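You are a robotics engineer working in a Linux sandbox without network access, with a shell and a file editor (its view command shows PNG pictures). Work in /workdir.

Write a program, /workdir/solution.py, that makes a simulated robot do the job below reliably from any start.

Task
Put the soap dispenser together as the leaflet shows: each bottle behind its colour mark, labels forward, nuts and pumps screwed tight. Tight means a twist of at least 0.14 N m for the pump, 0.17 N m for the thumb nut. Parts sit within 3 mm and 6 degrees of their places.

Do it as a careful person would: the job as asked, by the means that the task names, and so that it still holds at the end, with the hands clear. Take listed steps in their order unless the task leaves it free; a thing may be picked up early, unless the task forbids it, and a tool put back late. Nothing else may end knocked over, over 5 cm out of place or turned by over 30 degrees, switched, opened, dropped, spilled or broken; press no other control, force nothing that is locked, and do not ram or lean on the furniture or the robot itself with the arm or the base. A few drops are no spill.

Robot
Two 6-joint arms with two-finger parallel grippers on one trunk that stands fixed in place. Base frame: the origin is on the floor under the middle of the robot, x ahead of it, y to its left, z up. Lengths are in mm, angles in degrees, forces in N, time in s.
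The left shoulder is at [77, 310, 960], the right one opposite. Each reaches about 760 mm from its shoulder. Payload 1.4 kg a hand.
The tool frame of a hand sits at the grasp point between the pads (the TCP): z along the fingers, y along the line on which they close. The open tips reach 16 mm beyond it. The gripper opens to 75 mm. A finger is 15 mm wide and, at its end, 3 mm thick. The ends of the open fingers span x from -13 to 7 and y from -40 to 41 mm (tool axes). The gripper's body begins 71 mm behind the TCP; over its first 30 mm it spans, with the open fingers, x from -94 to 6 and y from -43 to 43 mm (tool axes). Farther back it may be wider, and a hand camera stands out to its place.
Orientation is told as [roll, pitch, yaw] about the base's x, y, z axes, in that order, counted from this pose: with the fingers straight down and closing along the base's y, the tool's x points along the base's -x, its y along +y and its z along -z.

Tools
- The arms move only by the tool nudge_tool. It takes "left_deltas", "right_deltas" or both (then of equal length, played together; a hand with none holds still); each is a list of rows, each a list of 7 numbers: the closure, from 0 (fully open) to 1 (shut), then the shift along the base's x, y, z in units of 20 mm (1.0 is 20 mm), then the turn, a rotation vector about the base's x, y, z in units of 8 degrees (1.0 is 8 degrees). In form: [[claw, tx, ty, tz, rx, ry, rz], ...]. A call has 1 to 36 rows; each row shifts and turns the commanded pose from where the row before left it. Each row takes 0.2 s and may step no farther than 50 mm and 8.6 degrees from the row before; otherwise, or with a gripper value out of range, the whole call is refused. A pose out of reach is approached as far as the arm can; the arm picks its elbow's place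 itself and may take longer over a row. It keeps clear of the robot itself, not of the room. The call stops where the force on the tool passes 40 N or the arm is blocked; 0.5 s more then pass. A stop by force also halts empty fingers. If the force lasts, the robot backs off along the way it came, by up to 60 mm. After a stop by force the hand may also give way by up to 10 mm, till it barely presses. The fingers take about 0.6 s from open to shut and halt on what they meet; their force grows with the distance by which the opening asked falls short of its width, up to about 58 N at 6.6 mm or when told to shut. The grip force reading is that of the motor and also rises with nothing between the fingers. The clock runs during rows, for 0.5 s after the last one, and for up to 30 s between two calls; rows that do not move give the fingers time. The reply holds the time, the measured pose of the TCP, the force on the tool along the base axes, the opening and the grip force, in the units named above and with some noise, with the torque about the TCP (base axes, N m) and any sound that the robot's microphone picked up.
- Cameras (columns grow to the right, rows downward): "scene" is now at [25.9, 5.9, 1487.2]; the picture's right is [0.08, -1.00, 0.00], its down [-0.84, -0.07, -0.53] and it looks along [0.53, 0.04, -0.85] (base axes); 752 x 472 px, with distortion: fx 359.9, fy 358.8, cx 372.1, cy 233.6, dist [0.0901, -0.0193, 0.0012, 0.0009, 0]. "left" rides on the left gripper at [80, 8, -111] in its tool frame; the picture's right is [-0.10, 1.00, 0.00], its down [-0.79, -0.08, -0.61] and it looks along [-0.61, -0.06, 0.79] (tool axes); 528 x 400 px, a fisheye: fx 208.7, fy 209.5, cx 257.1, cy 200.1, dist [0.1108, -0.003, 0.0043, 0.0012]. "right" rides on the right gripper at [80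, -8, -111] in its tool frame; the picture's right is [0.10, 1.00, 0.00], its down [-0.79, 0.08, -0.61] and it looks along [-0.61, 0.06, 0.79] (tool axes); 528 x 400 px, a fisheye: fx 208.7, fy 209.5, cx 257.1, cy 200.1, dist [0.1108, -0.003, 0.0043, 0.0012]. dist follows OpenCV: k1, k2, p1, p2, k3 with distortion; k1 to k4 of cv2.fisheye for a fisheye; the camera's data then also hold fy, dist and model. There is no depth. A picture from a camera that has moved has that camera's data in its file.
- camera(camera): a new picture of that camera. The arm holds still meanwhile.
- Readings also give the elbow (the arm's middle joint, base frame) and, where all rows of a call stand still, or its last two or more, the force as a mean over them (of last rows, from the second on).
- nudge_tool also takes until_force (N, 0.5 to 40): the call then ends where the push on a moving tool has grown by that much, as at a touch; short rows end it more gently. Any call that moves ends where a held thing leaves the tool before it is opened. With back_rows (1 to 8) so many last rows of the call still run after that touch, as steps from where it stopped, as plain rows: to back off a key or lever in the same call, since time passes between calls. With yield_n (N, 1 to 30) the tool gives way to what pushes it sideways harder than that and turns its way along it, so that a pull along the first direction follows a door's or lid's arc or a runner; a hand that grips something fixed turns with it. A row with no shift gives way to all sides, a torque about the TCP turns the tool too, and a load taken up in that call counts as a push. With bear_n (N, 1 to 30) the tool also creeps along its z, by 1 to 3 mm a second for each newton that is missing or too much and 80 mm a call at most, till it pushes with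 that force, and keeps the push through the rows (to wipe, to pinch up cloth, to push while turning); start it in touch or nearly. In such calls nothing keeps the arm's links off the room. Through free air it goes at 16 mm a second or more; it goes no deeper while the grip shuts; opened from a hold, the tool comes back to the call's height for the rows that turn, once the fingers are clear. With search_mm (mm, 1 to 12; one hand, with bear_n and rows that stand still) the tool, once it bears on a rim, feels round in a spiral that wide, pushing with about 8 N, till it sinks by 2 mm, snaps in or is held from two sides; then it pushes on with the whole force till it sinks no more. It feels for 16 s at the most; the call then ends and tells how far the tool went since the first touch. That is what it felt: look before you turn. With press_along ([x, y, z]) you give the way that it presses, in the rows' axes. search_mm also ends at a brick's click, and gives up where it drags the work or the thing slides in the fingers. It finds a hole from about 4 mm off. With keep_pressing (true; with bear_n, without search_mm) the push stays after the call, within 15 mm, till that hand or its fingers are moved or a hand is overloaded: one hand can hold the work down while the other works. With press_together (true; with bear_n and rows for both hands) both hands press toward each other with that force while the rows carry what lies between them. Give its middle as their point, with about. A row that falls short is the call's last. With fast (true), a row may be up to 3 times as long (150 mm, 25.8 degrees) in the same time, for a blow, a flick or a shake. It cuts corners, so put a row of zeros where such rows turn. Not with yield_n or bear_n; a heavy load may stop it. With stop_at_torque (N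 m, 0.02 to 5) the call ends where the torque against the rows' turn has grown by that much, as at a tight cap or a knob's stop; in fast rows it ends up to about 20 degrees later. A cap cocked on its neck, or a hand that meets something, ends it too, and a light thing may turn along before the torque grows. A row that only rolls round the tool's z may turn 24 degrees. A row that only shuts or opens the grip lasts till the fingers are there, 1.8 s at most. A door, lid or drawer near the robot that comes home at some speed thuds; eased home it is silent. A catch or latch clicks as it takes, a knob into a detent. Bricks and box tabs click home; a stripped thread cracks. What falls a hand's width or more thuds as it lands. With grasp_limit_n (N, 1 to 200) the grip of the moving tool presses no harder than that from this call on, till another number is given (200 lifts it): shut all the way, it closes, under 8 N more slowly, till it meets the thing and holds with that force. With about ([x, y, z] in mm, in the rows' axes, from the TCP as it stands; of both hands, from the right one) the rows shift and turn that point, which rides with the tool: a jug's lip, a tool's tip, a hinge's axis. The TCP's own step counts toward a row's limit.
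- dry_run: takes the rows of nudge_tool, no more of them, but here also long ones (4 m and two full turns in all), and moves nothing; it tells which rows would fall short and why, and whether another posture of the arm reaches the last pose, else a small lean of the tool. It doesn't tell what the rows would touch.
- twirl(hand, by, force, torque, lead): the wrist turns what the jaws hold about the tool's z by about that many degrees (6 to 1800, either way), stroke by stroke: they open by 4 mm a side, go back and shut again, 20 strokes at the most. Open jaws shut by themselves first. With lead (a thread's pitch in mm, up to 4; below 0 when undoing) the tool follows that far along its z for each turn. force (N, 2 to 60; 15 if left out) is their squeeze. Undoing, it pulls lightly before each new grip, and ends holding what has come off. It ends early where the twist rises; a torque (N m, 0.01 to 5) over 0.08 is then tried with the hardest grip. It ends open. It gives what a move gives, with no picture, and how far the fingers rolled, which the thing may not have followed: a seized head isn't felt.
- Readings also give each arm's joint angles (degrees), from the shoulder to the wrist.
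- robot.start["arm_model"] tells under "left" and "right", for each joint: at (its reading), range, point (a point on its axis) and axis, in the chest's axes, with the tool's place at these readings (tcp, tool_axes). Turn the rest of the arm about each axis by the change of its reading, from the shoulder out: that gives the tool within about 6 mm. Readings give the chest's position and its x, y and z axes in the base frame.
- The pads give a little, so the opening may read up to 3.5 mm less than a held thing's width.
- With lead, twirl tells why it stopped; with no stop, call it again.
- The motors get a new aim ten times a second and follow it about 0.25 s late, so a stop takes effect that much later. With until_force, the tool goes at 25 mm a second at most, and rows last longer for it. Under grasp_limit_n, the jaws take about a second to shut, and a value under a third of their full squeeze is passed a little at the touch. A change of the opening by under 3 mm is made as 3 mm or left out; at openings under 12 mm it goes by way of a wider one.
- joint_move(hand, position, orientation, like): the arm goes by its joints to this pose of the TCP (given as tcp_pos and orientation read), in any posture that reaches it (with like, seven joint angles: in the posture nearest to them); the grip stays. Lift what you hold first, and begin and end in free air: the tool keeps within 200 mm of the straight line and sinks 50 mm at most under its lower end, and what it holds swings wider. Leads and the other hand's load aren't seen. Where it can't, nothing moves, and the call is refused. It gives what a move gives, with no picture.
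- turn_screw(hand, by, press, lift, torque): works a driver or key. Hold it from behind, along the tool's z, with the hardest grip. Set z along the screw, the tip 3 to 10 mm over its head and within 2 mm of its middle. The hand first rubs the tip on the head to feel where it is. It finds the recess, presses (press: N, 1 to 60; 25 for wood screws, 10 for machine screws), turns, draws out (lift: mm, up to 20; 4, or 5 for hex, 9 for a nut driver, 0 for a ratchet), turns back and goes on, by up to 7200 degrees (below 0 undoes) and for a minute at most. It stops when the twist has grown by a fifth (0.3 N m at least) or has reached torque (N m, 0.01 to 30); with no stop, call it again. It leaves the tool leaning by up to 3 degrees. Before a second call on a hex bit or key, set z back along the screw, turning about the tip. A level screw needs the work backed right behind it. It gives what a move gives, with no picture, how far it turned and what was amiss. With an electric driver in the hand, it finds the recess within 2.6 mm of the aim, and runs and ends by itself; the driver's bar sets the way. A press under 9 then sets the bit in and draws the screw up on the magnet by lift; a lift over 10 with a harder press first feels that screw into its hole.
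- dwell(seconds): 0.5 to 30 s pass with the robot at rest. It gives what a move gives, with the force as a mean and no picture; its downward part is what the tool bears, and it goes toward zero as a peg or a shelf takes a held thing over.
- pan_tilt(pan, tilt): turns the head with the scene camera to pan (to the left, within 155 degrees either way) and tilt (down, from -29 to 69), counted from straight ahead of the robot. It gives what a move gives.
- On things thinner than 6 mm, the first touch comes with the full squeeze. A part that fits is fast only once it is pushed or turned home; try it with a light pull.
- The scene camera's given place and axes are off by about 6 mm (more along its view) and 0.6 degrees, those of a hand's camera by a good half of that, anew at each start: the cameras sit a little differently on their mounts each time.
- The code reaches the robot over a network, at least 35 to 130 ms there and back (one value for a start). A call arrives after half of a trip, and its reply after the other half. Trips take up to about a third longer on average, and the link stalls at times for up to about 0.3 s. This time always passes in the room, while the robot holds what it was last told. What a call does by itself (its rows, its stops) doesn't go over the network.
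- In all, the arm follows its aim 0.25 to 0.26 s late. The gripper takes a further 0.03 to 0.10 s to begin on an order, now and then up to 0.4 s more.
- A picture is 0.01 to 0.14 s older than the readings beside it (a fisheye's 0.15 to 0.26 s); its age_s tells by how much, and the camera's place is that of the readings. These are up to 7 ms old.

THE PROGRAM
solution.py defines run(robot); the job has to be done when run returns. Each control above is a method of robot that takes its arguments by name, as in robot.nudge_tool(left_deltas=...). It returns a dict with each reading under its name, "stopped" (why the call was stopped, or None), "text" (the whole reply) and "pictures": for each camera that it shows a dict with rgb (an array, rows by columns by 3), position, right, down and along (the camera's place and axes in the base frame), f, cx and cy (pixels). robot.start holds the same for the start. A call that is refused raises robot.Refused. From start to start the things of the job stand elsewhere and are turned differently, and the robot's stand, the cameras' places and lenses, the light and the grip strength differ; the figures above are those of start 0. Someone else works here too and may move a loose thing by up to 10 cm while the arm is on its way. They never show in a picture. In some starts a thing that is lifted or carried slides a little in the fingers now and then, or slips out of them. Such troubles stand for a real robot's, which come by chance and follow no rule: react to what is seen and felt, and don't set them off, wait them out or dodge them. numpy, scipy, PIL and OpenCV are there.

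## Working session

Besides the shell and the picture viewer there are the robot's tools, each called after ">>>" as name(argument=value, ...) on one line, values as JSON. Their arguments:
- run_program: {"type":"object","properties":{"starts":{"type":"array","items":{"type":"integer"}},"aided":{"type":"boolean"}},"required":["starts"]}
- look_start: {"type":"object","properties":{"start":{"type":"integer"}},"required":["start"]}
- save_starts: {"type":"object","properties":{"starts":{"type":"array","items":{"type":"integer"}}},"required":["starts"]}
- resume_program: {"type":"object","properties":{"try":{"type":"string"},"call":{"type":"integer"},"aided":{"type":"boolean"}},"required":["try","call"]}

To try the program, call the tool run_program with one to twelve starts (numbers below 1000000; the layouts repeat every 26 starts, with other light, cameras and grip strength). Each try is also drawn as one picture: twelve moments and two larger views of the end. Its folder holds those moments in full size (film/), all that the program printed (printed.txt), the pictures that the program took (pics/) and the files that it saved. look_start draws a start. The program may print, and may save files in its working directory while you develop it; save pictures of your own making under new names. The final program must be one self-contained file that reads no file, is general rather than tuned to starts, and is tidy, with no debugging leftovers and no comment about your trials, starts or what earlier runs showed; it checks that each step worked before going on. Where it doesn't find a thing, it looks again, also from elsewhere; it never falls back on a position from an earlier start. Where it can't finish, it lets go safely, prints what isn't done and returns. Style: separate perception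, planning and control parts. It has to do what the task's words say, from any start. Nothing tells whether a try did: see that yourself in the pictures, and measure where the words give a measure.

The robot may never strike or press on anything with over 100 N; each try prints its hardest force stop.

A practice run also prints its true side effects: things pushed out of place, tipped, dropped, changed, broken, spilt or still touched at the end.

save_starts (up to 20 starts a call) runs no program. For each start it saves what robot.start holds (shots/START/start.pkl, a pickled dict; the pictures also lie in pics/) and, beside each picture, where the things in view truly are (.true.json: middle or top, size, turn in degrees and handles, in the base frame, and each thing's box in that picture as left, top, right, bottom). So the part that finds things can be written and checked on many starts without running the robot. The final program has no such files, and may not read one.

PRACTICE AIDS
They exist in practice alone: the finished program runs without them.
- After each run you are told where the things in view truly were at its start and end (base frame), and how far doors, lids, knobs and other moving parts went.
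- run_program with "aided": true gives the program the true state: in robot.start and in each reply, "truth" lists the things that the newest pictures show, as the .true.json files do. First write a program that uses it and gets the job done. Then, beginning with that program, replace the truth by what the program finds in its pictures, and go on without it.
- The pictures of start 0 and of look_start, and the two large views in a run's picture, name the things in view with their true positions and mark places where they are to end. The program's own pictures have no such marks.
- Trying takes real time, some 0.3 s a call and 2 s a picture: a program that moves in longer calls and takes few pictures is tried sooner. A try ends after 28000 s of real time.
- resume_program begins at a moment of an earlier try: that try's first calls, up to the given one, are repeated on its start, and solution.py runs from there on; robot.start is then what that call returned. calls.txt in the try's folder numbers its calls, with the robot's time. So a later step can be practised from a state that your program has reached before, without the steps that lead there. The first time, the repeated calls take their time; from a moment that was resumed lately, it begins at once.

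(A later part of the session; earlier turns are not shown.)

View /workdir/tmp/a.png

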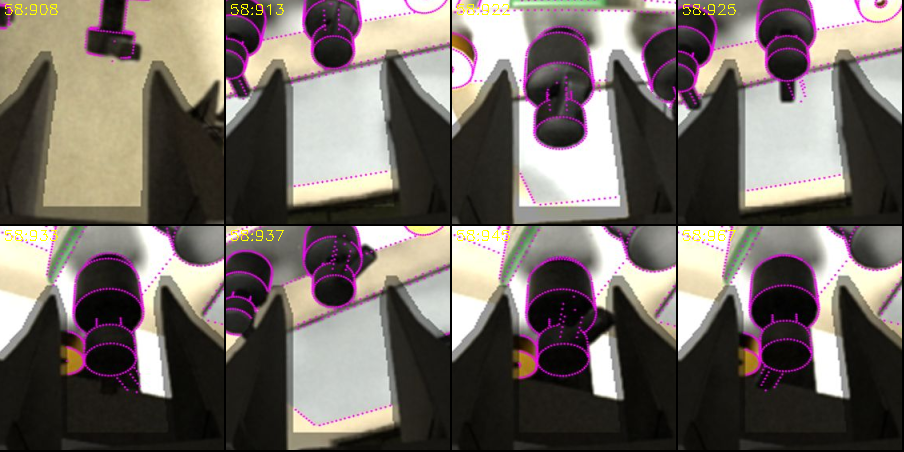

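```bash
cd /workdir; wc -l src/*.py; cat mk.sh; ls runs | tail -20
```

```text
   186 src/m1_geometry.py
   285 src/m2_shapes.py
   181 src/m3_vision.py
   274 src/m4_world.py
   353 src/m5_finder.py
   346 src/m6_plan.py
   148 src/m7_arm.py
   376 src/m8_hands.py
   385 src/m9_job.py
  2534 total
#!/bin/bash
# mk.sh experiment.py : build an experimental solution.py
cd /workdir; cat src/m*.py tmp/devtools.py "$@" > solution.py
032_start30
032_start31
032_start32
032_start33
033_start26
033_start27
033_start28
033_start29
034_start52
034_start53
034_start54
034_start55
034_start56
034_start57
034_start58
034_start59
034_start60
034_start61
034_start62
034_start63
```

```bash
cd /workdir; cat src/m1_geometry.py src/m2_shapes.py
```

```text
"""Put the soap dispenser together.

The file has four parts: geometry, perception, control and planning. Lengths are in mm, angles
in degrees, and a pose is a 4 x 4 matrix.

Perception matches outline models of the parts to the pictures. One Kalman filter holds the
parts' poses together with the errors of both arms and all three cameras, so every picture also
calibrates the robot. Control moves the soft arms with their joint friction allowed for. Planning
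picks grasps and places within reach, goes through the leaflet's steps and checks each of them.
"""
import contextlib
import copy
import itertools
from collections import namedtuple

import cv2
import numpy as np


class Trouble(Exception):
    """A step did not work out."""


# ==================================================================================================
# Geometry
# ==================================================================================================

AXES = np.eye(3)
DEGREE = np.pi / 180


def rotation(vector):
    return cv2.Rodrigues(np.asarray(vector, float) * DEGREE)[0]


def turn_vector(R):
    return cv2.Rodrigues(np.ascontiguousarray(R[:3, :3]))[0].ravel() / DEGREE


def frame(R=AXES, t=(0, 0, 0)):
    T = np.eye(4)
    T[:3, :3], T[:3, 3] = R, t
    return T


def moved(x=0.0, y=0.0, z=0.0):
    return frame(t=(x, y, z))


def turned(x=0.0, y=0.0, z=0.0):
    return frame(rotation((x, y, z)))


def upright(x, y, z, yaw=0.0):
    return frame(rotation((0, 0, yaw)), (x, y, z))


def inverse(T):
    return frame(T[:3, :3].T, -T[:3, :3].T @ T[:3, 3])


def carry(T, points):
    return np.asarray(points, float) @ T[:3, :3].T + T[:3, 3]


def blend(A, B, share):
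    """The pose that lies this share of the way from A to B."""
    R = rotation(share * turn_vector(B[:3, :3] @ A[:3, :3].T)) @ A[:3, :3]
    return frame(R, A[:3, 3] + share * (B[:3, 3] - A[:3, 3]))


def about(point, T):
    """A turn made about a point instead of the origin."""
    return moved(*point) @ T @ inverse(moved(*point))


def heading(T):
    return np.arctan2(T[1, 0], T[0, 0]) / DEGREE


def lean(T):
    """The angle between a pose's z axis and the vertical."""
    return np.arccos(min(1.0, abs(T[2, 2]))) / DEGREE


def wrap(angle, period=360.0):
    return (angle + period / 2) % period - period / 2


def length(v):
    return np.linalg.norm(v, axis=-1)


def grid(*axes):
    return np.stack(np.meshgrid(*axes, indexing="ij"), -1).reshape(-1, len(axes)).astype(float)


def eased(count):
    """Shares of a move, one for each row, that start and end gently."""
    t = np.arange(1, count + 1) / count
    return 0.4 * t + 0.6 * t * t * (3 - 2 * t)


# The six joints are: swing, shoulder, elbow, wrist pitch, wrist roll and spin.
SIDE = {"left": 1.0, "right": -1.0}
LOWEST = np.array([-140.0, -88, 30, -88, -88, -118])
HIGHEST = np.array([140.0, 118, 172, 88, 88, 118])
LINKS = (((0, 0, 0), 2, 0), ((20, 0, 0), 1, 0), ((0, 0, 264), 1, -90),
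         ((245, 0, 60), 1, -90), ((0, 0, -74), 0, 0), ((0, 0, 0), 2, 0))
MASSES = ((1, 1.4, (0, 0, 130)), (2, 1.0, (120, 0, 50)), (3, 0.45, (0, 0, -55)), (5, 1.0, (-5, 0, -65)))
DOWN = frame(np.diag([-1.0, 1.0, -1.0]))
TOOL = moved(-44, 0, -166.3) @ DOWN


def shoulder(hand):
    return np.array([60.0, 300 * SIDE[hand], 960.0])


def bearing(hand, point):
    """The direction in which a point lies from a shoulder."""
    x, y = np.subtract(point[:2], shoulder(hand)[:2])
    return np.arctan2(y, x) / DEGREE


def nearest_hand(point):
    return "left" if point[1] > 0 else "right"


def link_frames(hand, joints):
    frames = [moved(*shoulder(hand))]
    for (offset, axis, zero), angle in zip(LINKS, joints):
        frames.append(frames[-1] @ frame(rotation(AXES[axis] * (angle + zero)), offset))
    return frames[1:]


def tool_at(hand, joints):
    return link_frames(hand, joints)[-1] @ TOOL


def joints_at(hand, pose):
    """The joint angles for a tool pose. Out of reach, the elbow's angle falls below its range."""
    wrist = moved(*-shoulder(hand)) @ pose @ inverse(TOOL)
    swing = np.arctan2(wrist[1, 3], wrist[0, 3]) / DEGREE
    B = turned(z=-swing) @ wrist
    pitch, roll, spin = np.array([np.arctan2(B[0, 2], B[2, 2]), np.arcsin(np.clip(-B[1, 2], -1, 1)),
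                                  np.arctan2(B[1, 0], B[1, 1])]) / DEGREE
    x, _, z = B[:3, 3] - (20, 0, 0) + rotation((0, pitch, 0)) @ (0, 0, 74)
    upper, fore = 264.0, np.hypot(245, 60)
    bend = np.arccos(np.clip((x * x + z * z - upper ** 2 - fore ** 2) / (2 * upper * fore), -1, 1))
    lift = (np.arctan2(x, z) - np.arctan2(fore * np.sin(bend), upper + fore * np.cos(bend))) / DEGREE
    elbow = (bend + np.arctan2(60, 245)) / DEGREE
    return np.array([swing, lift, elbow, pitch - lift - elbow + 180, roll, spin])


def joint_axes(frames):
    """A point on each joint's axis, and its direction."""
    return (np.array([T[:3, 3] for T in frames]),
            np.array([T[:3, link[1]] for T, link in zip(frames, LINKS)]))


def weight_torques(frames):
    """The torque (N m) that the arm's own weight puts on each joint."""
    points, axes = joint_axes(frames)
    torques = np.zeros(6)
    for link, mass, middle in MASSES:
        lever = carry(frames[link], middle) - points
        torques[:link + 1] += (mass * 9.81e-3 * (lever[:, 0] * axes[:, 1] - lever[:, 1] * axes[:, 0]))[:link + 1]
    return torques


def joint_room(joints):
    """How far the joint nearest to an end of its range is from that end."""
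    return min((joints - LOWEST).min(), (HIGHEST - joints).min())


def orientation(tool):
    """A tool's roll, pitch and yaw as the robot tells them."""
    R = tool @ DOWN
    return np.array([np.arctan2(R[2, 1], R[2, 2]) / DEGREE, -np.arcsin(R[2, 0]) / DEGREE, heading(R)])


def read_pose(reply, hand):
    roll, pitch, yaw = reply[hand + "_orientation"]
    return moved(*reply[hand + "_tcp_pos"]) @ turned(z=yaw) @ turned(y=pitch) @ turned(x=roll) @ DOWN


# ==================================================================================================
# Perception: what the parts look like
# ==================================================================================================

TABLE = 740.0                               # height of the table top
BOARD = (110.0, 160.0, 9.0)                 # half sizes and thickness of the two boards
BASE = (120.0, 62.0, 12.0)                  # the same of the holder's base; its front is its -y side
ROW, PITCH, POST = 22.0, 56.0, 108.0        # y of the row of pockets, their spacing, x of the posts
POCKET, WALL_TOP = 25.3, 39.2               # half width and height of a pocket
POST_TOP, STUD_TOP = 103.0, 116.5
PAN_Y, RIM = -33.0, (81.2, 21.3, 16.0)      # middle, inner half sizes and top of the drip pan's rim
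BOTTLE_HALF, SHOULDER, NECK, BOTTLE_TOP = 23.8, 89.8, 10.8, 114.4
PLATE = (118.9, 21.0, 4.0)
NUT, NUT_TOP = 12.2, 15.2
PAN = (79.7, 19.6, 17.0)
COLLAR, COLLAR_TOP, PUMP_TOP, TUBE = 14.8, 20.7, 44.6, 60.0   # counted from the collar's lower rim
RAILS, RACK_TOP = 21.0, 81.0                # heights over the table at which plate and pumps wait
GOOD_CLEARANCE = 25.0

FINGER_LINES = (((7.6, 1.35, 15.8), (8.0, 6.6, -14.5), (8.05, 23.5, -55.2), (7.3, 24.2, -61.6),
                 (-42.8, 1.3, -27.0), (-6.35, -0.7, 13.3)),
                ((7.5, 2.2, 15.3), (8.15, 7.1, -14.5), (7.5, 22.8, -50.9), (4.5, 25.0, -66.5),
                 (-43.7, 1.7, -28.0), (-3.7, -0.5, 15.1)))


class Shape:
    """A part as sample points on its edges, and as solids that hide what lies behind them.

    An edge sample has a tangent, the normals of its two faces (zero for an edge that shows from
    every side), a rounding radius, a weight, and a weight for when it shows as a mere crease.
    The patches are points that show the part's paint. A turn by the period leaves its outline alike.
    """

    def __init__(self, spacing, paint=None, patches=None, period=360.0):
        self.spacing, self.paint, self.patches, self.period = spacing, paint, patches, period
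        self.boxes, self.cylinders = [], []
        self.rows = np.zeros((0, 15))
        self.details = slice(0)       # the samples that show only from near by

    @property
    def points(self):
        return self.rows[::1 + len(self.rows) // 80, :3]

    @property
    def middle(self):
        return self.rows[:, :3].mean(0)

    def _add(self, points, *columns):
        one = np.ones((len(points), 1))
        self.rows = np.vstack([self.rows, np.hstack([points] + [one * c for c in columns])])

    def _shares(self, span, least=1):
        count = max(least, round(span / self.spacing))
        return (np.arange(count)[:, None] + 0.5) / count

    def line(self, a, b, weight=1.0, faces=np.zeros((2, 3)), radius=0.0, crease=1.0, trim=1.5):
        a, b, trim = np.array(a, float), np.array(b, float), trim + radius
        tangent, span = (b - a) / length(b - a), length(b - a) - 2 * trim
        self._add(a + tangent * (trim + span * self._shares(span)), tangent, *faces, radius, weight, crease)

    def rectangle(self, x0, x1, y0, y1, z, weight=1.0, up=0, **style):
        corners = [(x0, y0, z), (x1, y0, z), (x1, y1, z), (x0, y1, z), (x0, y0, z)]
        for a, b, side in zip(corners, corners[1:], (-AXES[1], AXES[0], AXES[1], -AXES[0])):
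            self.line(a, b, weight, (side * abs(up), AXES[2] * up), **style)

    def circle(self, x, y, size, z, weight=1.0, up=0, radius=0.0, crease=1.0):
        angles = 2 * np.pi * self._shares(4 * np.pi * size, 10)
        out = np.hstack([np.cos(angles), np.sin(angles), 0 * angles])
        self._add(size * out + (x, y, z), np.cross(AXES[2], out), out * abs(up), AXES[2] * up,
                  radius, weight, crease)

    def box(self, x0, x1, y0, y1, z0, z1):
        self.boxes.append(np.array([(x0, y0, z0), (x1, y1, z1)]))

    def block(self, x0, x1, y0, y1, z0, z1, foot=1.0, **style):
        self.box(x0, x1, y0, y1, z0, z1)
        self.rectangle(x0, x1, y0, y1, z1, 1.0, 1, **style)
        self.rectangle(x0, x1, y0, y1, z0, foot, -1, **style)
        if z1 - z0 > 20:
            for x, side_x in ((x0, -AXES[0]), (x1, AXES[0])):
                for y, side_y in ((y0, -AXES[1]), (y1, AXES[1])):
                    self.line((x, y, z0), (x, y, z1), 1.0, (side_x, side_y), **style)

    def cylinder(self, x, y, size, z0, z1, weight=1.0):
        self.cylinders.append((x, y, size, z0, z1))
        points = (x, y, z0 + 1) + AXES[2] * (z1 - z0 - 2) * self._shares(2 * (z1 - z0 - 2))
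        for sense in (-1, 1):
            self._add(points, sense * AXES[2], np.zeros(6), -size, weight, 1.0)

    def edges(self, eye):
        """The points, tangents and weights of the edges that show from this place."""
        points, tangents, A, B = (self.rows[:, i:i + 3] for i in (0, 3, 6, 9))
        radius, weight, crease = self.rows[:, 12:].T
        cores = points - radius[:, None] * (A + B)
        sight = eye - cores
        out = np.cross(tangents, sight)
        distance = length(out) + 1e-9
        out *= (np.where((out * (A + B)).sum(1) < 0, -1, 1) / distance)[:, None]
        inward = np.cross(out, tangents)
        inward *= np.sign((inward * sight).sum(1))[:, None]
        near = np.minimum(abs(radius) / distance, 0.9)[:, None]
        out = out * np.sqrt(1 - near ** 2) + near * inward
        a, b = (A * sight).sum(1) > 0, (B * sight).sum(1) > 0
        seen = cores + abs(radius)[:, None] * np.where((a & b)[:, None], (A + B) * 0.707, out)
        weight = weight * np.where(A.any(1), np.where(a & b, crease, a | b), distance > 1.3 * abs(radius))
        weight[self.details] *= length(eye) < 330
        keep = (weight > 0) & ~self.hides(eye, np.where((radius < 0)[:, None], seen, points))
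        return seen[keep], tangents[keep], weight[keep]

    def hides(self, eye, points, grow=-0.15):
        """Which of the sight lines from the eye to these points pass through the part."""
        rays = points - eye
        rays = np.where(abs(rays) < 1e-9, 1e-9, rays)
        hidden = np.zeros(len(points), bool)
        for low, high in self.boxes:
            a, b = (low - grow - eye) / rays, (high + grow - eye) / rays
            enter, leave = np.minimum(a, b).max(1), np.maximum(a, b).min(1)
            hidden |= (enter < leave) & (leave > 0) & (enter < 1)
        flat = (rays[:, :2] ** 2).sum(1)
        for x, y, size, z0, z1 in self.cylinders:
            off = eye[:2] - (x, y)
            along = rays[:, :2] @ off
            root = np.sqrt(np.maximum(along ** 2 - flat * (off @ off - (size + grow) ** 2), 0))
            a, b = (z0 - grow - eye[2]) / rays[:, 2], (z1 + grow - eye[2]) / rays[:, 2]
            enter = np.maximum((-along - root) / flat, np.minimum(a, b))
            leave = np.minimum((root - along) / flat, np.maximum(a, b))
            hidden |= (enter < leave) & (leave > 0) & (enter < 1)
        return hidden

    def gap(self, points):
        """How far these points lie outside the part (negative: inside)."""
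        gaps = [np.full(len(points), np.inf)]
        beyond = [np.maximum(low - points, points - high) for low, high in self.boxes]
        beyond += [np.c_[length(points[:, :2] - (x, y)) - size, np.maximum(z0 - points[:, 2], points[:, 2] - z1)]
                   for x, y, size, z0, z1 in self.cylinders]
        gaps += [length(np.maximum(d, 0)) + np.minimum(d.max(1), 0) for d in beyond]
        return np.min(gaps, 0)


def holder_shape():
    shape = Shape(4, "grey", grid(np.linspace(-100, 100, 4), [-48, -20, 54], [BASE[2]]))
    floor, x, y = 10.7, 84.65, 28.7
    shape.block(-118.55, 118.55, -60.4, 60.4, 0, floor, foot=0.5, crease=0.7)
    shape.rectangle(-x, x, ROW - y, ROW + y, WALL_TOP, 0.5)
    shape.rectangle(-RIM[0], RIM[0], PAN_Y - RIM[1], PAN_Y + RIM[1], RIM[2] - 1, 0.3)
    for middle in (-PITCH, 0, PITCH):
        shape.rectangle(middle - POCKET, middle + POCKET, ROW - POCKET, ROW + POCKET, WALL_TOP)
    for side in (-1, 1):
        shape.box(-x, x, *sorted((ROW + side * POCKET, ROW + side * y)), floor, WALL_TOP)
        shape.box(-x, x, *sorted(PAN_Y + side * (RIM[1] + np.array([0, 3]))), floor, RIM[2] - 1)
        shape.box(*sorted((side * RIM[0], side * x)), PAN_Y - RIM[1], PAN_Y + RIM[1], floor, RIM[2] - 1)
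        for wall in ((POCKET, PITCH - POCKET), (PITCH + POCKET, x)):
            shape.box(*sorted(side * np.array(wall)), ROW - y, ROW + y, floor, WALL_TOP)
        for corner in (ROW - y, ROW + y):
            shape.line((side * x, corner, floor), (side * x, corner, WALL_TOP), 0.5)
        for size, z0, z1 in ((5.9, floor, POST_TOP), (2.65, POST_TOP, STUD_TOP)):
            shape.cylinder(side * POST, ROW, size, z0, z1, 0.5)
            shape.circle(side * POST, ROW, size, z1)
        shape.circle(side * POST, ROW, 5.9, floor)
    return shape


def bottle_shape(paint):
    shape, half = Shape(3, paint, grid([-15, 15], [-15, 15], [SHOULDER - 8, SHOULDER]), 90), BOTTLE_HALF
    shape.block(-half, half, -half, half, 0.55, SHOULDER, radius=4.2, crease=0.25)
    shape.cylinder(0, 0, NECK, SHOULDER, BOTTLE_TOP)
    shape.circle(0, 0, NECK, BOTTLE_TOP, 0.7, 1, crease=0.6)
    shape.circle(0, 0, 7.8, BOTTLE_TOP)
    shape.circle(0, 0, NECK, SHOULDER, 0.4)
    return shape


def plate_shape():
    shape, (x, y, z) = Shape(3, "grey", grid([-88, -28, 28, 88], [-10, 10], [PLATE[2]]), 180), PLATE
    shape.box(-x, x, -y, y, 0, z)
    shape.rectangle(-x, x, -y, y, z)
    for middle, size in ((-POST, 3.5), (-PITCH, 12.3), (0, 12.3), (PITCH, 12.3), (POST, 3.5)):
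        shape.circle(middle, 0, size, z)
    return shape


def nut_shape():
    shape = Shape(2.5, "brass", grid([-5, 5], [-5, 5], [NUT_TOP - 2]), 1)
    shape.cylinder(0, 0, NUT, 3.9, NUT_TOP)
    shape.circle(0, 0, NUT, NUT_TOP)
    shape.circle(0, 0, NUT, 3.9, 0.5)
    shape.circle(0, 0, 3.0, NUT_TOP)
    shape.cylinder(0, 0, 7.0, 0, 3.9, 0.5)
    shape.circle(0, 0, 7.0, 0, 0.5, -1)
    return shape


def pan_shape():
    shape, (x, y, z) = Shape(3, "black", grid(np.linspace(-68, 68, 5), [-9, 9], [PAN[2] - 4]), 180), PAN
    shape.rectangle(-x, x, -y, y, z, 1.0, 1, crease=0, trim=5)
    shape.rectangle(-x, x, -y, y, 2.2, 0.4, -1, crease=0, trim=5)
    shape.box(-x, x, -y, y, 2.2, 12)
    shape.details = slice(len(shape.rows), None)
    for side in (-1, 1):
        shape.box(-x, x, *sorted((side * (y - 2), side * y)), 12, z)
        for rib in np.arange(-60, 61, 20) + side:
            shape.line((rib, -13, 12.7), (rib, 13, 12.7), 1.5, (side * AXES[0], side * AXES[0]))
    return shape


def pump_shape():
    """The nozzle points along -y."""
    shape = Shape(2.5, "black", grid([-6, 6], [-6, 6], [6, 12]))
    shape.cylinder(0, 0, 2.4, -TUBE, 0, 0.5)
    shape.cylinder(0, 0, COLLAR, 0, COLLAR_TOP)
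    shape.circle(0, 0, COLLAR, 0, 1.0, -1)
    shape.circle(0, 0, COLLAR, COLLAR_TOP, 1.0, 1, radius=1.0, crease=0.3)
    shape.cylinder(0, 0, 5.0, COLLAR_TOP, 34.7)
    shape.cylinder(0, 0, 9.8, 34.7, PUMP_TOP)
    shape.circle(0, 0, 9.8, 34.7, 1.0, -1, radius=1.0, crease=0.3)
    shape.circle(0, 0, 9.8, PUMP_TOP, 1.0, 1, radius=1.0, crease=0.5)
    shape.block(-3.05, 3.05, -25.5, -8.8, 37, 44, radius=0.8, crease=0.3)
    return shape


def board_shape(rack=False):
    patches = grid([-85, 0, 85], [-135, -45, 45, 135], [BOARD[2]])
    shape, (x, y, z) = Shape(8, "grey", patches, 360 if rack else 180), BOARD
    shape.block(-x, x, -y, y, 0, z, foot=0.5, radius=2.5, crease=0.5)
    if rack:
        shape.block(-99.8, 99.8, 94.5, 134.5, 75.8, RACK_TOP, foot=0.5)
        shape.box(-99.8, -95, 94.5, 134.5, z, 75.8)
        shape.box(95, 99.8, 94.5, 134.5, z, 75.8)
        for rail in (-109, 20):
            shape.box(-94, -35, rail - 3.5, rail + 3.5, z, RAILS)
    return shape


def deck_shape():
    """The plate on which the arms stand, with the margin that the robot keeps from it."""
    shape = Shape(50)
    shape.block(-90, 187, -450, 450, TABLE, 879)
    return shape


DECK = deck_shape()
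MARKS = {"orange bottle": -PITCH, "green bottle": PITCH, "white bottle": 0.0}     # x of each colour mark
NUTS, PUMPS = ("first nut", "second nut"), ("first pump", "second pump", "third pump")
THINGS = {                # the shape of each thing and the heights at which it may stand (None: on the ground)
    "holder": (holder_shape(), (TABLE,)),
    "pump board": (board_shape(rack=True), (TABLE,)),
    "bottle board": (board_shape(), (TABLE,)),
    "plate": (plate_shape(), (TABLE + RAILS, None)),
    "pan": (pan_shape(), (None,)),
    **{name: (pump_shape(), (TABLE + RACK_TOP,)) for name in PUMPS},
    **{name: (bottle_shape(name.split()[0]), (None,)) for name in MARKS},
    **{name: (nut_shape(), (None,)) for name in NUTS}}
PARTS = (*MARKS, "plate", *NUTS, *PUMPS, "pan")


def family(name):
    return name.split()[-1]


def clearance(points, solids):
    """The least distance of these points from the table and the things on it. Things far off are left out."""
    least = points[:, 2].min() - TABLE
    for shape, pose in solids:
        local = carry(inverse(pose), points)
        low, high = shape.rows[:, :3].min(0) - GOOD_CLEARANCE, shape.rows[:, :3].max(0) + GOOD_CLEARANCE
        local = local[((local > low) & (local < high)).all(1)]
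        if len(local):
            least = min(least, shape.gap(local).min())
    return least


def finger_corners(hand, opening):
    """Both fingers' outlines as the hand's camera sees them, in the tool frame."""
    return [(np.array(corners) + (0, opening / 2, 0)) * (1, side * SIDE[hand], 1)
            for corners, side in zip(FINGER_LINES, (-1, 1))]


def finger_shape(hand, opening):
    shape = Shape(2.5)
    for corners in finger_corners(hand, opening):
        for i in (0, 1, 2, 4) if opening > 25 else (0, 1, 2):
            shape.line(corners[i], corners[i + 1], trim=1.0)
    return shape
```

```bash
cd /workdir; cat src/m9_job.py
```

```text
# ==================================================================================================
# Planning: the job
# ==================================================================================================

TRIES = 5                 # at each step
HEAD_PANS, HEAD_TILT = (12, -12, 34), 58
SURE = 0.975              # the odds at which a label's side counts as known
NECK_TOP = BASE[2] + BOTTLE_TOP - THREADS["pump"].seat        # over a pump's seat

BOTTLE_FEED = Feed(35, 1.5, ((16, 23), (-2, 5)))
PLATE_FEED = Feed(28, 1.2, ((15, 21.5), (-1, 9)))
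NUT_FEED = Feed(13, 0.7, ((-1, 8.4),))
TUBE_FEED = Feed(NECK_TOP + TUBE + 8, 2.5, ((NECK_TOP + TUBE - 16, NECK_TOP + TUBE - 6),))
COLLAR_FEED = Feed(NECK_TOP + 4, 1.0, ((-2, 11),))
NUT_START = 60.0          # a turn that makes a nut's thread hold
NOZZLE_START = 3.0        # a pump is tight after two turns and this much more
PAN_LEAN = 16.0
PAN_SLIDES = ((3.0, -5, -4, -6), (3.0, 12, -4, -6), (-1.0, 8, -4, -5), (-0.5, 4, 19, -6))    # arguments of tipped_pan


def tipped_pan(end, pitch, along, forward, up):
    """The pan in the holder's frame, tipped onto the front corner at one end and shifted toward that corner."""
    tipped = about((end * PAN[0], -PAN[1], 0), turned(x=PAN_LEAN) @ turned(y=end * pitch))
    return moved(end * along, PAN_Y - forward, BASE[2] + up) @ tipped


class Job:
    """The leaflet's steps. Each one first looks at how far it has got, so it can be tried again."""

    def __init__(self, robot):
        self.robot, self.world = robot, World(robot.start)
        self.watch = Watch(robot, self.world)
        self.hands = Hands(robot, self.world, self.watch)

    def steps(self):
        """What to do, by which method, and with which arguments."""
        return [("find the parts", self.get_acquainted), ("stand the holder within reach", self.stand_holder),
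                *((f"put the {name} in", self.fit_bottle, name) for name in ("green bottle", "white bottle", "orange bottle")),
                ("put the lock plate on", self.fit_plate),
                *((f"screw the {name} on", self.fit_nut, name) for name in NUTS),
                *((f"screw the {name} on", self.fit_pump, name) for name in PUMPS),
                ("put the drip pan in", self.fit_pan), ("check the dispenser", self.check)]

    def run(self):
        steps = self.steps()
        while steps and self.attempt(*steps[0]):
            steps.pop(0)
        print("Not done: " + "; ".join(step[0] for step in steps) if steps else "The dispenser is put together.")

    def attempt(self, what, method, *arguments):
        for tries in range(TRIES):
            try:
                if tries:
                    self.hands.clear()
                    self.watch.survey()
                method(*arguments)
                return True
            except (Trouble, self.robot.Refused) as trouble:
                print(f"Could not {what}: {trouble}.")
        with contextlib.suppress(Trouble, self.robot.Refused):
            self.hands.clear()
        return False

    # ---- looking

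    def look_from(self, hand, place, worth):
        """Go to the view that is worth most. Returns whether there was one."""
        tool = choose_view(self.watch, hand, place, worth)
        if tool is not None:
            self.hands.travel(hand, tool)
            self.hands.arms[hand].open(FULL_OPENING)
        return tool is not None

    def locate(self, *names):
        """Search for the strays, and for those of these things whose place is not known."""
        world, strays = self.world, self.watch.strays
        while strays:
            self.search_near(strays[0], world.pose(strays[0])[:3, 3])
            strays.pop(0)
        for pan in HEAD_PANS:
            if not world.shapes.keys() >= set(names):
                self.hands.park(*SIDE)
                self.robot.pan_tilt(pan=pan, tilt=HEAD_TILT)
                self.watch.survey()
        for name in names:
            places = [world.pose(other)[:3, 3] for other in world.shapes if other not in PARTS and name in PARTS]
            if name not in world.shapes and not any(self.search_near(name, place) for place in places):
                raise Trouble(f"the {name} is nowhere to be seen")

    def search_near(self, name, place):
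        """Look at the surroundings of a place from several sides, until they show a part. Returns whether they did."""
        world, hand = self.world, nearest_hand(place)
        across = np.linspace(-STRAY, STRAY, 15)
        points = grid(place[0] + across, place[1] + across, [TABLE + 20])
        wanted, views = np.exp(-(length(points[:, :2] - place[:2]) / STRAY) ** 2), []

        def shown(view):
            return (view.free[view.index(view.project(points))] > 0) & view.unhidden(points, world.solids())

        def worth(view):
            apart = min([120, *(length(view.pose[:3, 3] - other.pose[:3, 3]) for other in views)])
            return (view.tool[2, 3] > CRUISE) and apart * wanted[shown(view)].sum()

        self.hands.park(*SIDE)
        for camera in ("scene", hand, hand, hand, hand, hand):
            if camera == "scene" or self.look_from(hand, place, worth):
                views.append(self.watch.picture(camera))
                self.watch.learn(views[-1])
                wanted[shown(views[-1])] /= 2
            if len(views) in (4, 6) and self.watch.search_stray(views, name, place):
                return True
        return False

    def get_acquainted(self):
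        """Find the parts, then let each hand look at those on its side, which calibrates its arm."""
        self.locate("holder")
        places = [self.world.pose(name)[:3, 3] for name in self.world.shapes]
        for hand in ("right", "left"):
            middle = np.mean([place for place in places if nearest_hand(place) == hand] or places, 0)
            radius = np.clip(length(middle[:2] - shoulder(hand)[:2]) - 50, 280, 390)
            point, good = from_polar(hand, (radius, bearing(hand, middle), 950, 0, 0, 0))[:3, 3], 0
            for spin in (-45, 45, 0, -80, 80):
                if good < 2:
                    self.hands.travel(hand, viewing_pose(hand, point, 10, spin))
                    good += len(self.watch.see(hand)) > 1
            if good < 2:
                raise Trouble(f"the {hand} camera does not show the parts")

    def read_label(self, name):
        """The side of a bottle that bears its label. Looks from as many places as that takes."""
        world, labels = self.world, self.watch.labels

        def worth(view):
            odds, total = label_odds(labels[name]), 0.0
            for k in np.flatnonzero(odds > 0.01):
                sharpness = label_pixels(view, world.pose(name) @ turned(z=90 * k), others)[1]
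                total += odds[k] * np.clip(sharpness - 0.22, 0, 0.4)
            return total and total * view.outline(world.shapes[name], world.pose(name)).share

        for _ in range(6):
            place, others = world.pose(name)[:3, 3], world.solids(name)
            if label_odds(labels[name]).max() > SURE or not self.look_from(nearest_hand(place), place, worth):
                break
            self.watch.see(nearest_hand(place), name)
        return int(labels[name].argmax())

    def inspect(self, hand, name):
        """Look at a part once more, from a side that differs from where the hand's camera is now."""
        world, pose = self.world, self.world.pose(name)
        before, others = world.pose(hand + " camera")[:3, 3] - pose[:3, 3], world.solids(name)

        def worth(view):
            sight = view.pose[:3, 3] - pose[:3, 3]
            apart = length(np.cross(sight, before)) / length(sight) / length(before)
            return apart * view.outline(world.shapes[name], pose, others).share / length(sight)

        if self.look_from(hand, pose[:3, 3], worth):
            self.watch.see(hand, name)

    def sits(self, name, seat, across=2.7, up=1.5, tilt=3.0):
        """Whether a part is on the holder, close to a seat that is given in the holder's frame."""
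        if name not in self.world.shapes or self.world.parent(name) != "holder":
            return False
        off, period = inverse(seat) @ self.world.pose(name, "holder"), self.world.shapes[name].period
        turn = wrap(heading(off), 360 if name in MARKS else period)
        return length(off[:2, 3]) < across and abs(off[2, 3]) < up and lean(off) < tilt and abs(turn) < 5.5

    def rest(self, name, seat):
        """Having seen that a part sits, believe that it lies flat at its seat's height."""
        pose = self.world.pose(name, "holder")
        self.world.put(name, upright(*pose[:2, 3], seat[2, 3], heading(pose)), spread_on_plane(0.5, 0.5), "holder")

    # ---- getting hold of parts

    def plan(self, name, ways):
        """How to take a part along one of these ways. One that lies awkwardly is first put down elsewhere."""
        for _ in range(3):
            kinds = [kind_of(name)]
            if self.world.pose(name)[2, 2] < np.cos(10 * DEGREE) and name not in MARKS:
                kinds += RESCUES[family(name)]
            plan = choose_grasp(self.world, name, ways, kinds)
            if plan:
                return plan
            self.rearrange(name)
        raise Trouble(f"no hand can take the {name} to its place")

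    def rearrange(self, name):
        """Put a part down on a free place, upright if that can be done in one move."""
        plan = choose_grasp(self.world, name, resting_ways(self.world, name), RESCUES[family(name)])
        if plan is None:
            raise Trouble(f"no hand can get at the {name}")
        self.hands.take(name, plan)
        self.hands.put_down(plan.hand, name, None, plan.way.seat)
        self.watch.see(plan.hand, name)
        self.inspect(plan.hand, name)

    # ---- the steps

    def stand_holder(self):
        world = self.world
        for _ in range(3):
            self.locate("holder")
            pose, goal = world.pose("holder"), choose_holder_place(world)
            now, then = reach_margin(np.array([(*T[:2, 3], heading(T)) for T in (pose, goal)]))
            if now > 3 or then < now + 10:
                return
            way = Way(goal, [blend(pose, goal, share) for share in (0.5, 1)], 0)
            plan = choose_grasp(world, "holder", [way], [kind_of("holder")])
            if plan is None:
                raise Trouble("no hand can take the holder")
            self.hands.drag(plan)

    def ways_to(self, seat, heights, cost=0.0):
        """The way straight down to a seat that is given in the holder's frame."""
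        return Way(seat, [moved(z=z) @ self.world.pose("holder") @ seat for z in heights], cost)

    def bottle_ways(self, name, side):
        """Into the pocket from its front or back. A wrong turn is a stopgap, to be put right by a second grasp."""
        ways = []
        for k in range(4):
            seat = moved(MARKS[name], ROW, BASE[2]) @ turned(z=-90 * k)
            if k == side or not self.sits(name, seat):
                down = self.ways_to(seat, (BOTTLE_FEED.hover + 8, 0), 0 if k == side else 60 + 10 * ((k - side) % 2 == 0))
                ways += [down._replace(poses=[self.world.pose("holder") @ moved(0, y, BOTTLE_FEED.hover + 14) @ seat,
                                              *down.poses]) for y in (-65, 65)]
        return sorted(ways, key=lambda way: way.cost)

    def fit_bottle(self, name):
        world, hands = self.world, self.hands
        self.locate("holder", name)
        for _ in range(6):
            if lean(world.pose(name)) > 30:
                self.rearrange(name)
                continue
            side = self.read_label(name)
            seat = moved(MARKS[name], ROW, BASE[2]) @ turned(z=-90 * side)
            if self.sits(name, seat):
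                self.rest(name, seat)
                return
            plan = self.plan(name, self.bottle_ways(name, side))
            in_pocket = length((inverse(seat) @ world.pose(name, "holder"))[:2, 3]) < 10
            hand, entry = plan.hand, inverse(world.pose("holder")) @ plan.way.poses[0]
            hands.take(name, plan)
            if in_pocket:
                out = upright(*entry[:3, 3], heading(world.pose(name, "holder")))
                hands.shift(hand, name, world.pose(name), world.pose("holder") @ out, 8)
            hands.bring(hand, name, world.pose("holder") @ entry)
            if self.watch.labels[name].argmax() != side:
                raise Trouble("its label is on another side")
            hover = moved(z=BOTTLE_FEED.hover + 6) @ plan.way.seat
            hands.shift(hand, name, world.pose("holder") @ entry, world.pose("holder") @ hover, 8)
            hands.feed(hand, name, lambda: world.pose("holder") @ plan.way.seat, grid([-20, 20], [-20, 20], [0]), BOTTLE_FEED)
            hands.let_go(hand, name, "holder", plan.way.seat)
            self.watch.see(hand, name)
        raise Trouble("it does not sit as it should")

    def fit_plate(self):
        world, hands, seat = self.world, self.hands, moved(0, ROW, POST_TOP)
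        self.locate("holder", "plate")
        if not self.sits("plate", seat, tilt=1.5):
            plan = self.plan("plate", [self.ways_to(seat @ turned(z=yaw), (45, 0)) for yaw in (0, 180)])
            hands.take("plate", plan)
            hands.bring(plan.hand, "plate", moved(z=45) @ world.pose("holder") @ plan.way.seat)
            hands.feed(plan.hand, "plate", lambda: world.pose("holder") @ plan.way.seat,
                       grid([-POST, POST], [0], [0]), PLATE_FEED)
            hands.let_go(plan.hand, "plate", "holder", moved(z=1) @ plan.way.seat, (1, 1, 2.5, 2, 1.5, 1))
            self.watch.see(plan.hand, "plate")
            if not self.sits("plate", seat, tilt=1.5):
                self.inspect(plan.hand, "plate")
            if not self.sits("plate", seat, tilt=1.5):
                raise Trouble("it does not lie on the posts")
        self.rest("plate", seat)

    def is_threaded(self, name, axis, highest):
        """Whether a part stands on a thread whose seat is given in the holder's frame."""
        if name not in self.world.shapes or self.world.parent(name) != "holder":
            return False
        off = inverse(axis) @ self.world.pose(name, "holder")
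        return length(off[:2, 3]) < 2.7 and -1.5 < off[2, 3] < highest and lean(off) < 5

    def fit_nut(self, name):
        world, hands = self.world, self.hands
        seat = moved(POST * (2 * NUTS.index(name) - 1), ROW, THREADS["nut"].seat)
        self.locate("holder", name)
        if not self.is_threaded(name, seat, 8.4):
            ways = [self.ways_to(seat @ turned(z=yaw), (30, 0)) for yaw in range(0, 360, 10)]
            ways = [way._replace(poses=[*way.poses, way.poses[-1] @ turned(z=-NUT_START)]) for way in ways]
            plan = self.plan(name, ways)
            hands.take(name, plan)
            hands.bring(plan.hand, name, moved(z=30) @ world.pose("holder") @ plan.way.seat)
            hands.feed(plan.hand, name, lambda: world.pose("holder") @ plan.way.seat, np.zeros((1, 3)), NUT_FEED)
            hands.leave_on_thread(plan.hand, name, world.pose("holder") @ plan.way.seat, NUT_FEED.steps[-1][0], NUT_START)
            self.watch.see(plan.hand, name)
            if not self.is_threaded(name, seat, 8.4):
                raise Trouble("it did not take the thread")
        Screwing(hands, name).tighten()
        self.rest(name, seat)

    def neck_seat(self, bottle, yaw=0.0):
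        """Where a pump sits on a bottle, in the holder's frame."""
        return upright(*carry(self.world.pose(bottle, "holder"), (0, 0, SHOULDER))[:2], THREADS["pump"].seat, yaw)

    def fit_pump(self, name):
        """The pumps go on from the bottle farthest from their board, so the hand need not reach over one."""
        world, hands = self.world, self.hands
        self.locate("holder", name, *MARKS)
        bottle = next((bottle for bottle in MARKS if self.is_threaded(name, self.neck_seat(bottle), 11)), None)
        if bottle is None:
            bare = [bottle for bottle in MARKS
                    if not any(self.is_threaded(pump, self.neck_seat(bottle), 11) for pump in PUMPS)]
            bottle = max(bare, key=lambda bottle: length(world.pose(bottle)[:3, 3] - shoulder("right")))
            plan = self.plan(name, [self.ways_to(self.neck_seat(bottle, -yaw), (TUBE_FEED.hover + 6, 0), yaw / 60)
                                    for yaw in range(10, 360, 10)])

            def seat():
                return world.pose("holder") @ self.neck_seat(bottle, heading(plan.way.seat))

            hands.take(name, plan)
            hands.bring(plan.hand, name, moved(z=TUBE_FEED.hover + 6) @ seat())
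            hands.feed(plan.hand, name, seat, np.array([(0, 0, -TUBE), (0, 0, 0)]), TUBE_FEED)
            hands.shift(plan.hand, name, moved(z=TUBE_FEED.steps[-1][0]) @ seat(), moved(z=COLLAR_FEED.hover + 4) @ seat(), 6)
            hands.feed(plan.hand, name, seat, np.zeros((1, 3)), COLLAR_FEED)
            hands.leave_on_thread(plan.hand, name, seat(), 0, 0)
            world.loosen(bottle, spread_on_plane(0.5, 1.5))
            self.watch.see(plan.hand, name)
            if not self.is_threaded(name, self.neck_seat(bottle), 11):
                raise Trouble("it does not stand on the neck")
        screwing = Screwing(hands, name)
        if screwing.height > 5.5:
            screwing.point(NOZZLE_START)
        world.loosen(bottle, spread_on_plane(0.5, 1.5))
        screwing.tighten()
        world.loosen(bottle, spread_on_plane(0.5, 1.5))

    def fit_pan(self):
        """A pan that seems to have an edge on its rim is rubbed home. After that, a doubt counts for less."""
        world, seat = self.world, moved(0, PAN_Y, BASE[2])
        self.locate("holder", "pan")
        if not self.sits("pan", seat, across=8, up=5, tilt=12):
            self.lay_pan()
        for highest in (2.3, 3.0, 3.6):
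            corners = carry(world.pose("pan", "holder"), grid([-1, 1], [-1, 1], [0]) * PAN)
            if self.sits("pan", seat, across=3.5, up=3, tilt=6) and corners[:, 2].max() < BASE[2] + highest:
                return
            for take in takes(world, "pan", [PAN_RUB])[:1]:
                self.hands.rub("pan", take)
                self.watch.see(take.hand, "pan")
                self.inspect(take.hand, "pan")
        raise Trouble("it does not lie in its rim")

    def lay_pan(self):
        """The bottles leave room only for a leaning hand. So the pan is set down on a corner, slid against
        the rim's end, laid on its front edge, slid against the rim's front, and let go."""
        world, hands = self.world, self.hands
        ways = [self.ways_to(tipped_pan(end, *PAN_SLIDES[0][:3], 0) @ turned(z=yaw), (0,)) for end in (-1, 1) for yaw in (0, 180)]
        ways = [way._replace(poses=[world.pose("holder") @ moved(0, -18, 45) @ way.seat, *way.poses]) for way in ways]
        plan = self.plan("pan", ways)
        hand, landing = plan.hand, plan.way.seat
        end, flip = np.sign(landing[0, 2]), turned(z=180 * (landing[0, 0] < 0))

        def over(y, z):
            return world.pose("holder") @ moved(0, y, z) @ landing

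        hands.take("pan", plan)
        hands.bring(hand, "pan", over(-18, 45))
        hands.shift(hand, "pan", over(-18, 45), over(-5, 18), 6)
        hands.line_up(hand, "pan", lambda: over(-1, 12), grid([-1, 1], [0], [0]) * PAN, 1.8, "pan", "holder")
        stops = [over(-1, 12), *(world.pose("holder") @ tipped_pan(end, *slide) @ flip for slide in PAN_SLIDES)]
        for a, b in zip(stops, stops[1:]):
            hands.shift(hand, "pan", a, b, 3)
        hands.check_load(hand, "pan")
        hands.let_go(hand, "pan", "holder", moved(0, PAN_Y, BASE[2] + 1) @ flip, (2, 2, 2, 4, 1.5, 1))
        self.watch.see(hand, "pan")
        self.inspect(hand, "pan")

    def check(self):
        self.hands.park(*SIDE)
        gone = self.watch.learn(self.watch.picture("scene"))[1]
        amiss = [name for name in gone if not name.endswith("board")]
        if amiss:
            raise Trouble("the head camera does not show in place: " + ", ".join(amiss))


def run(robot):
    Job(robot).run()
```

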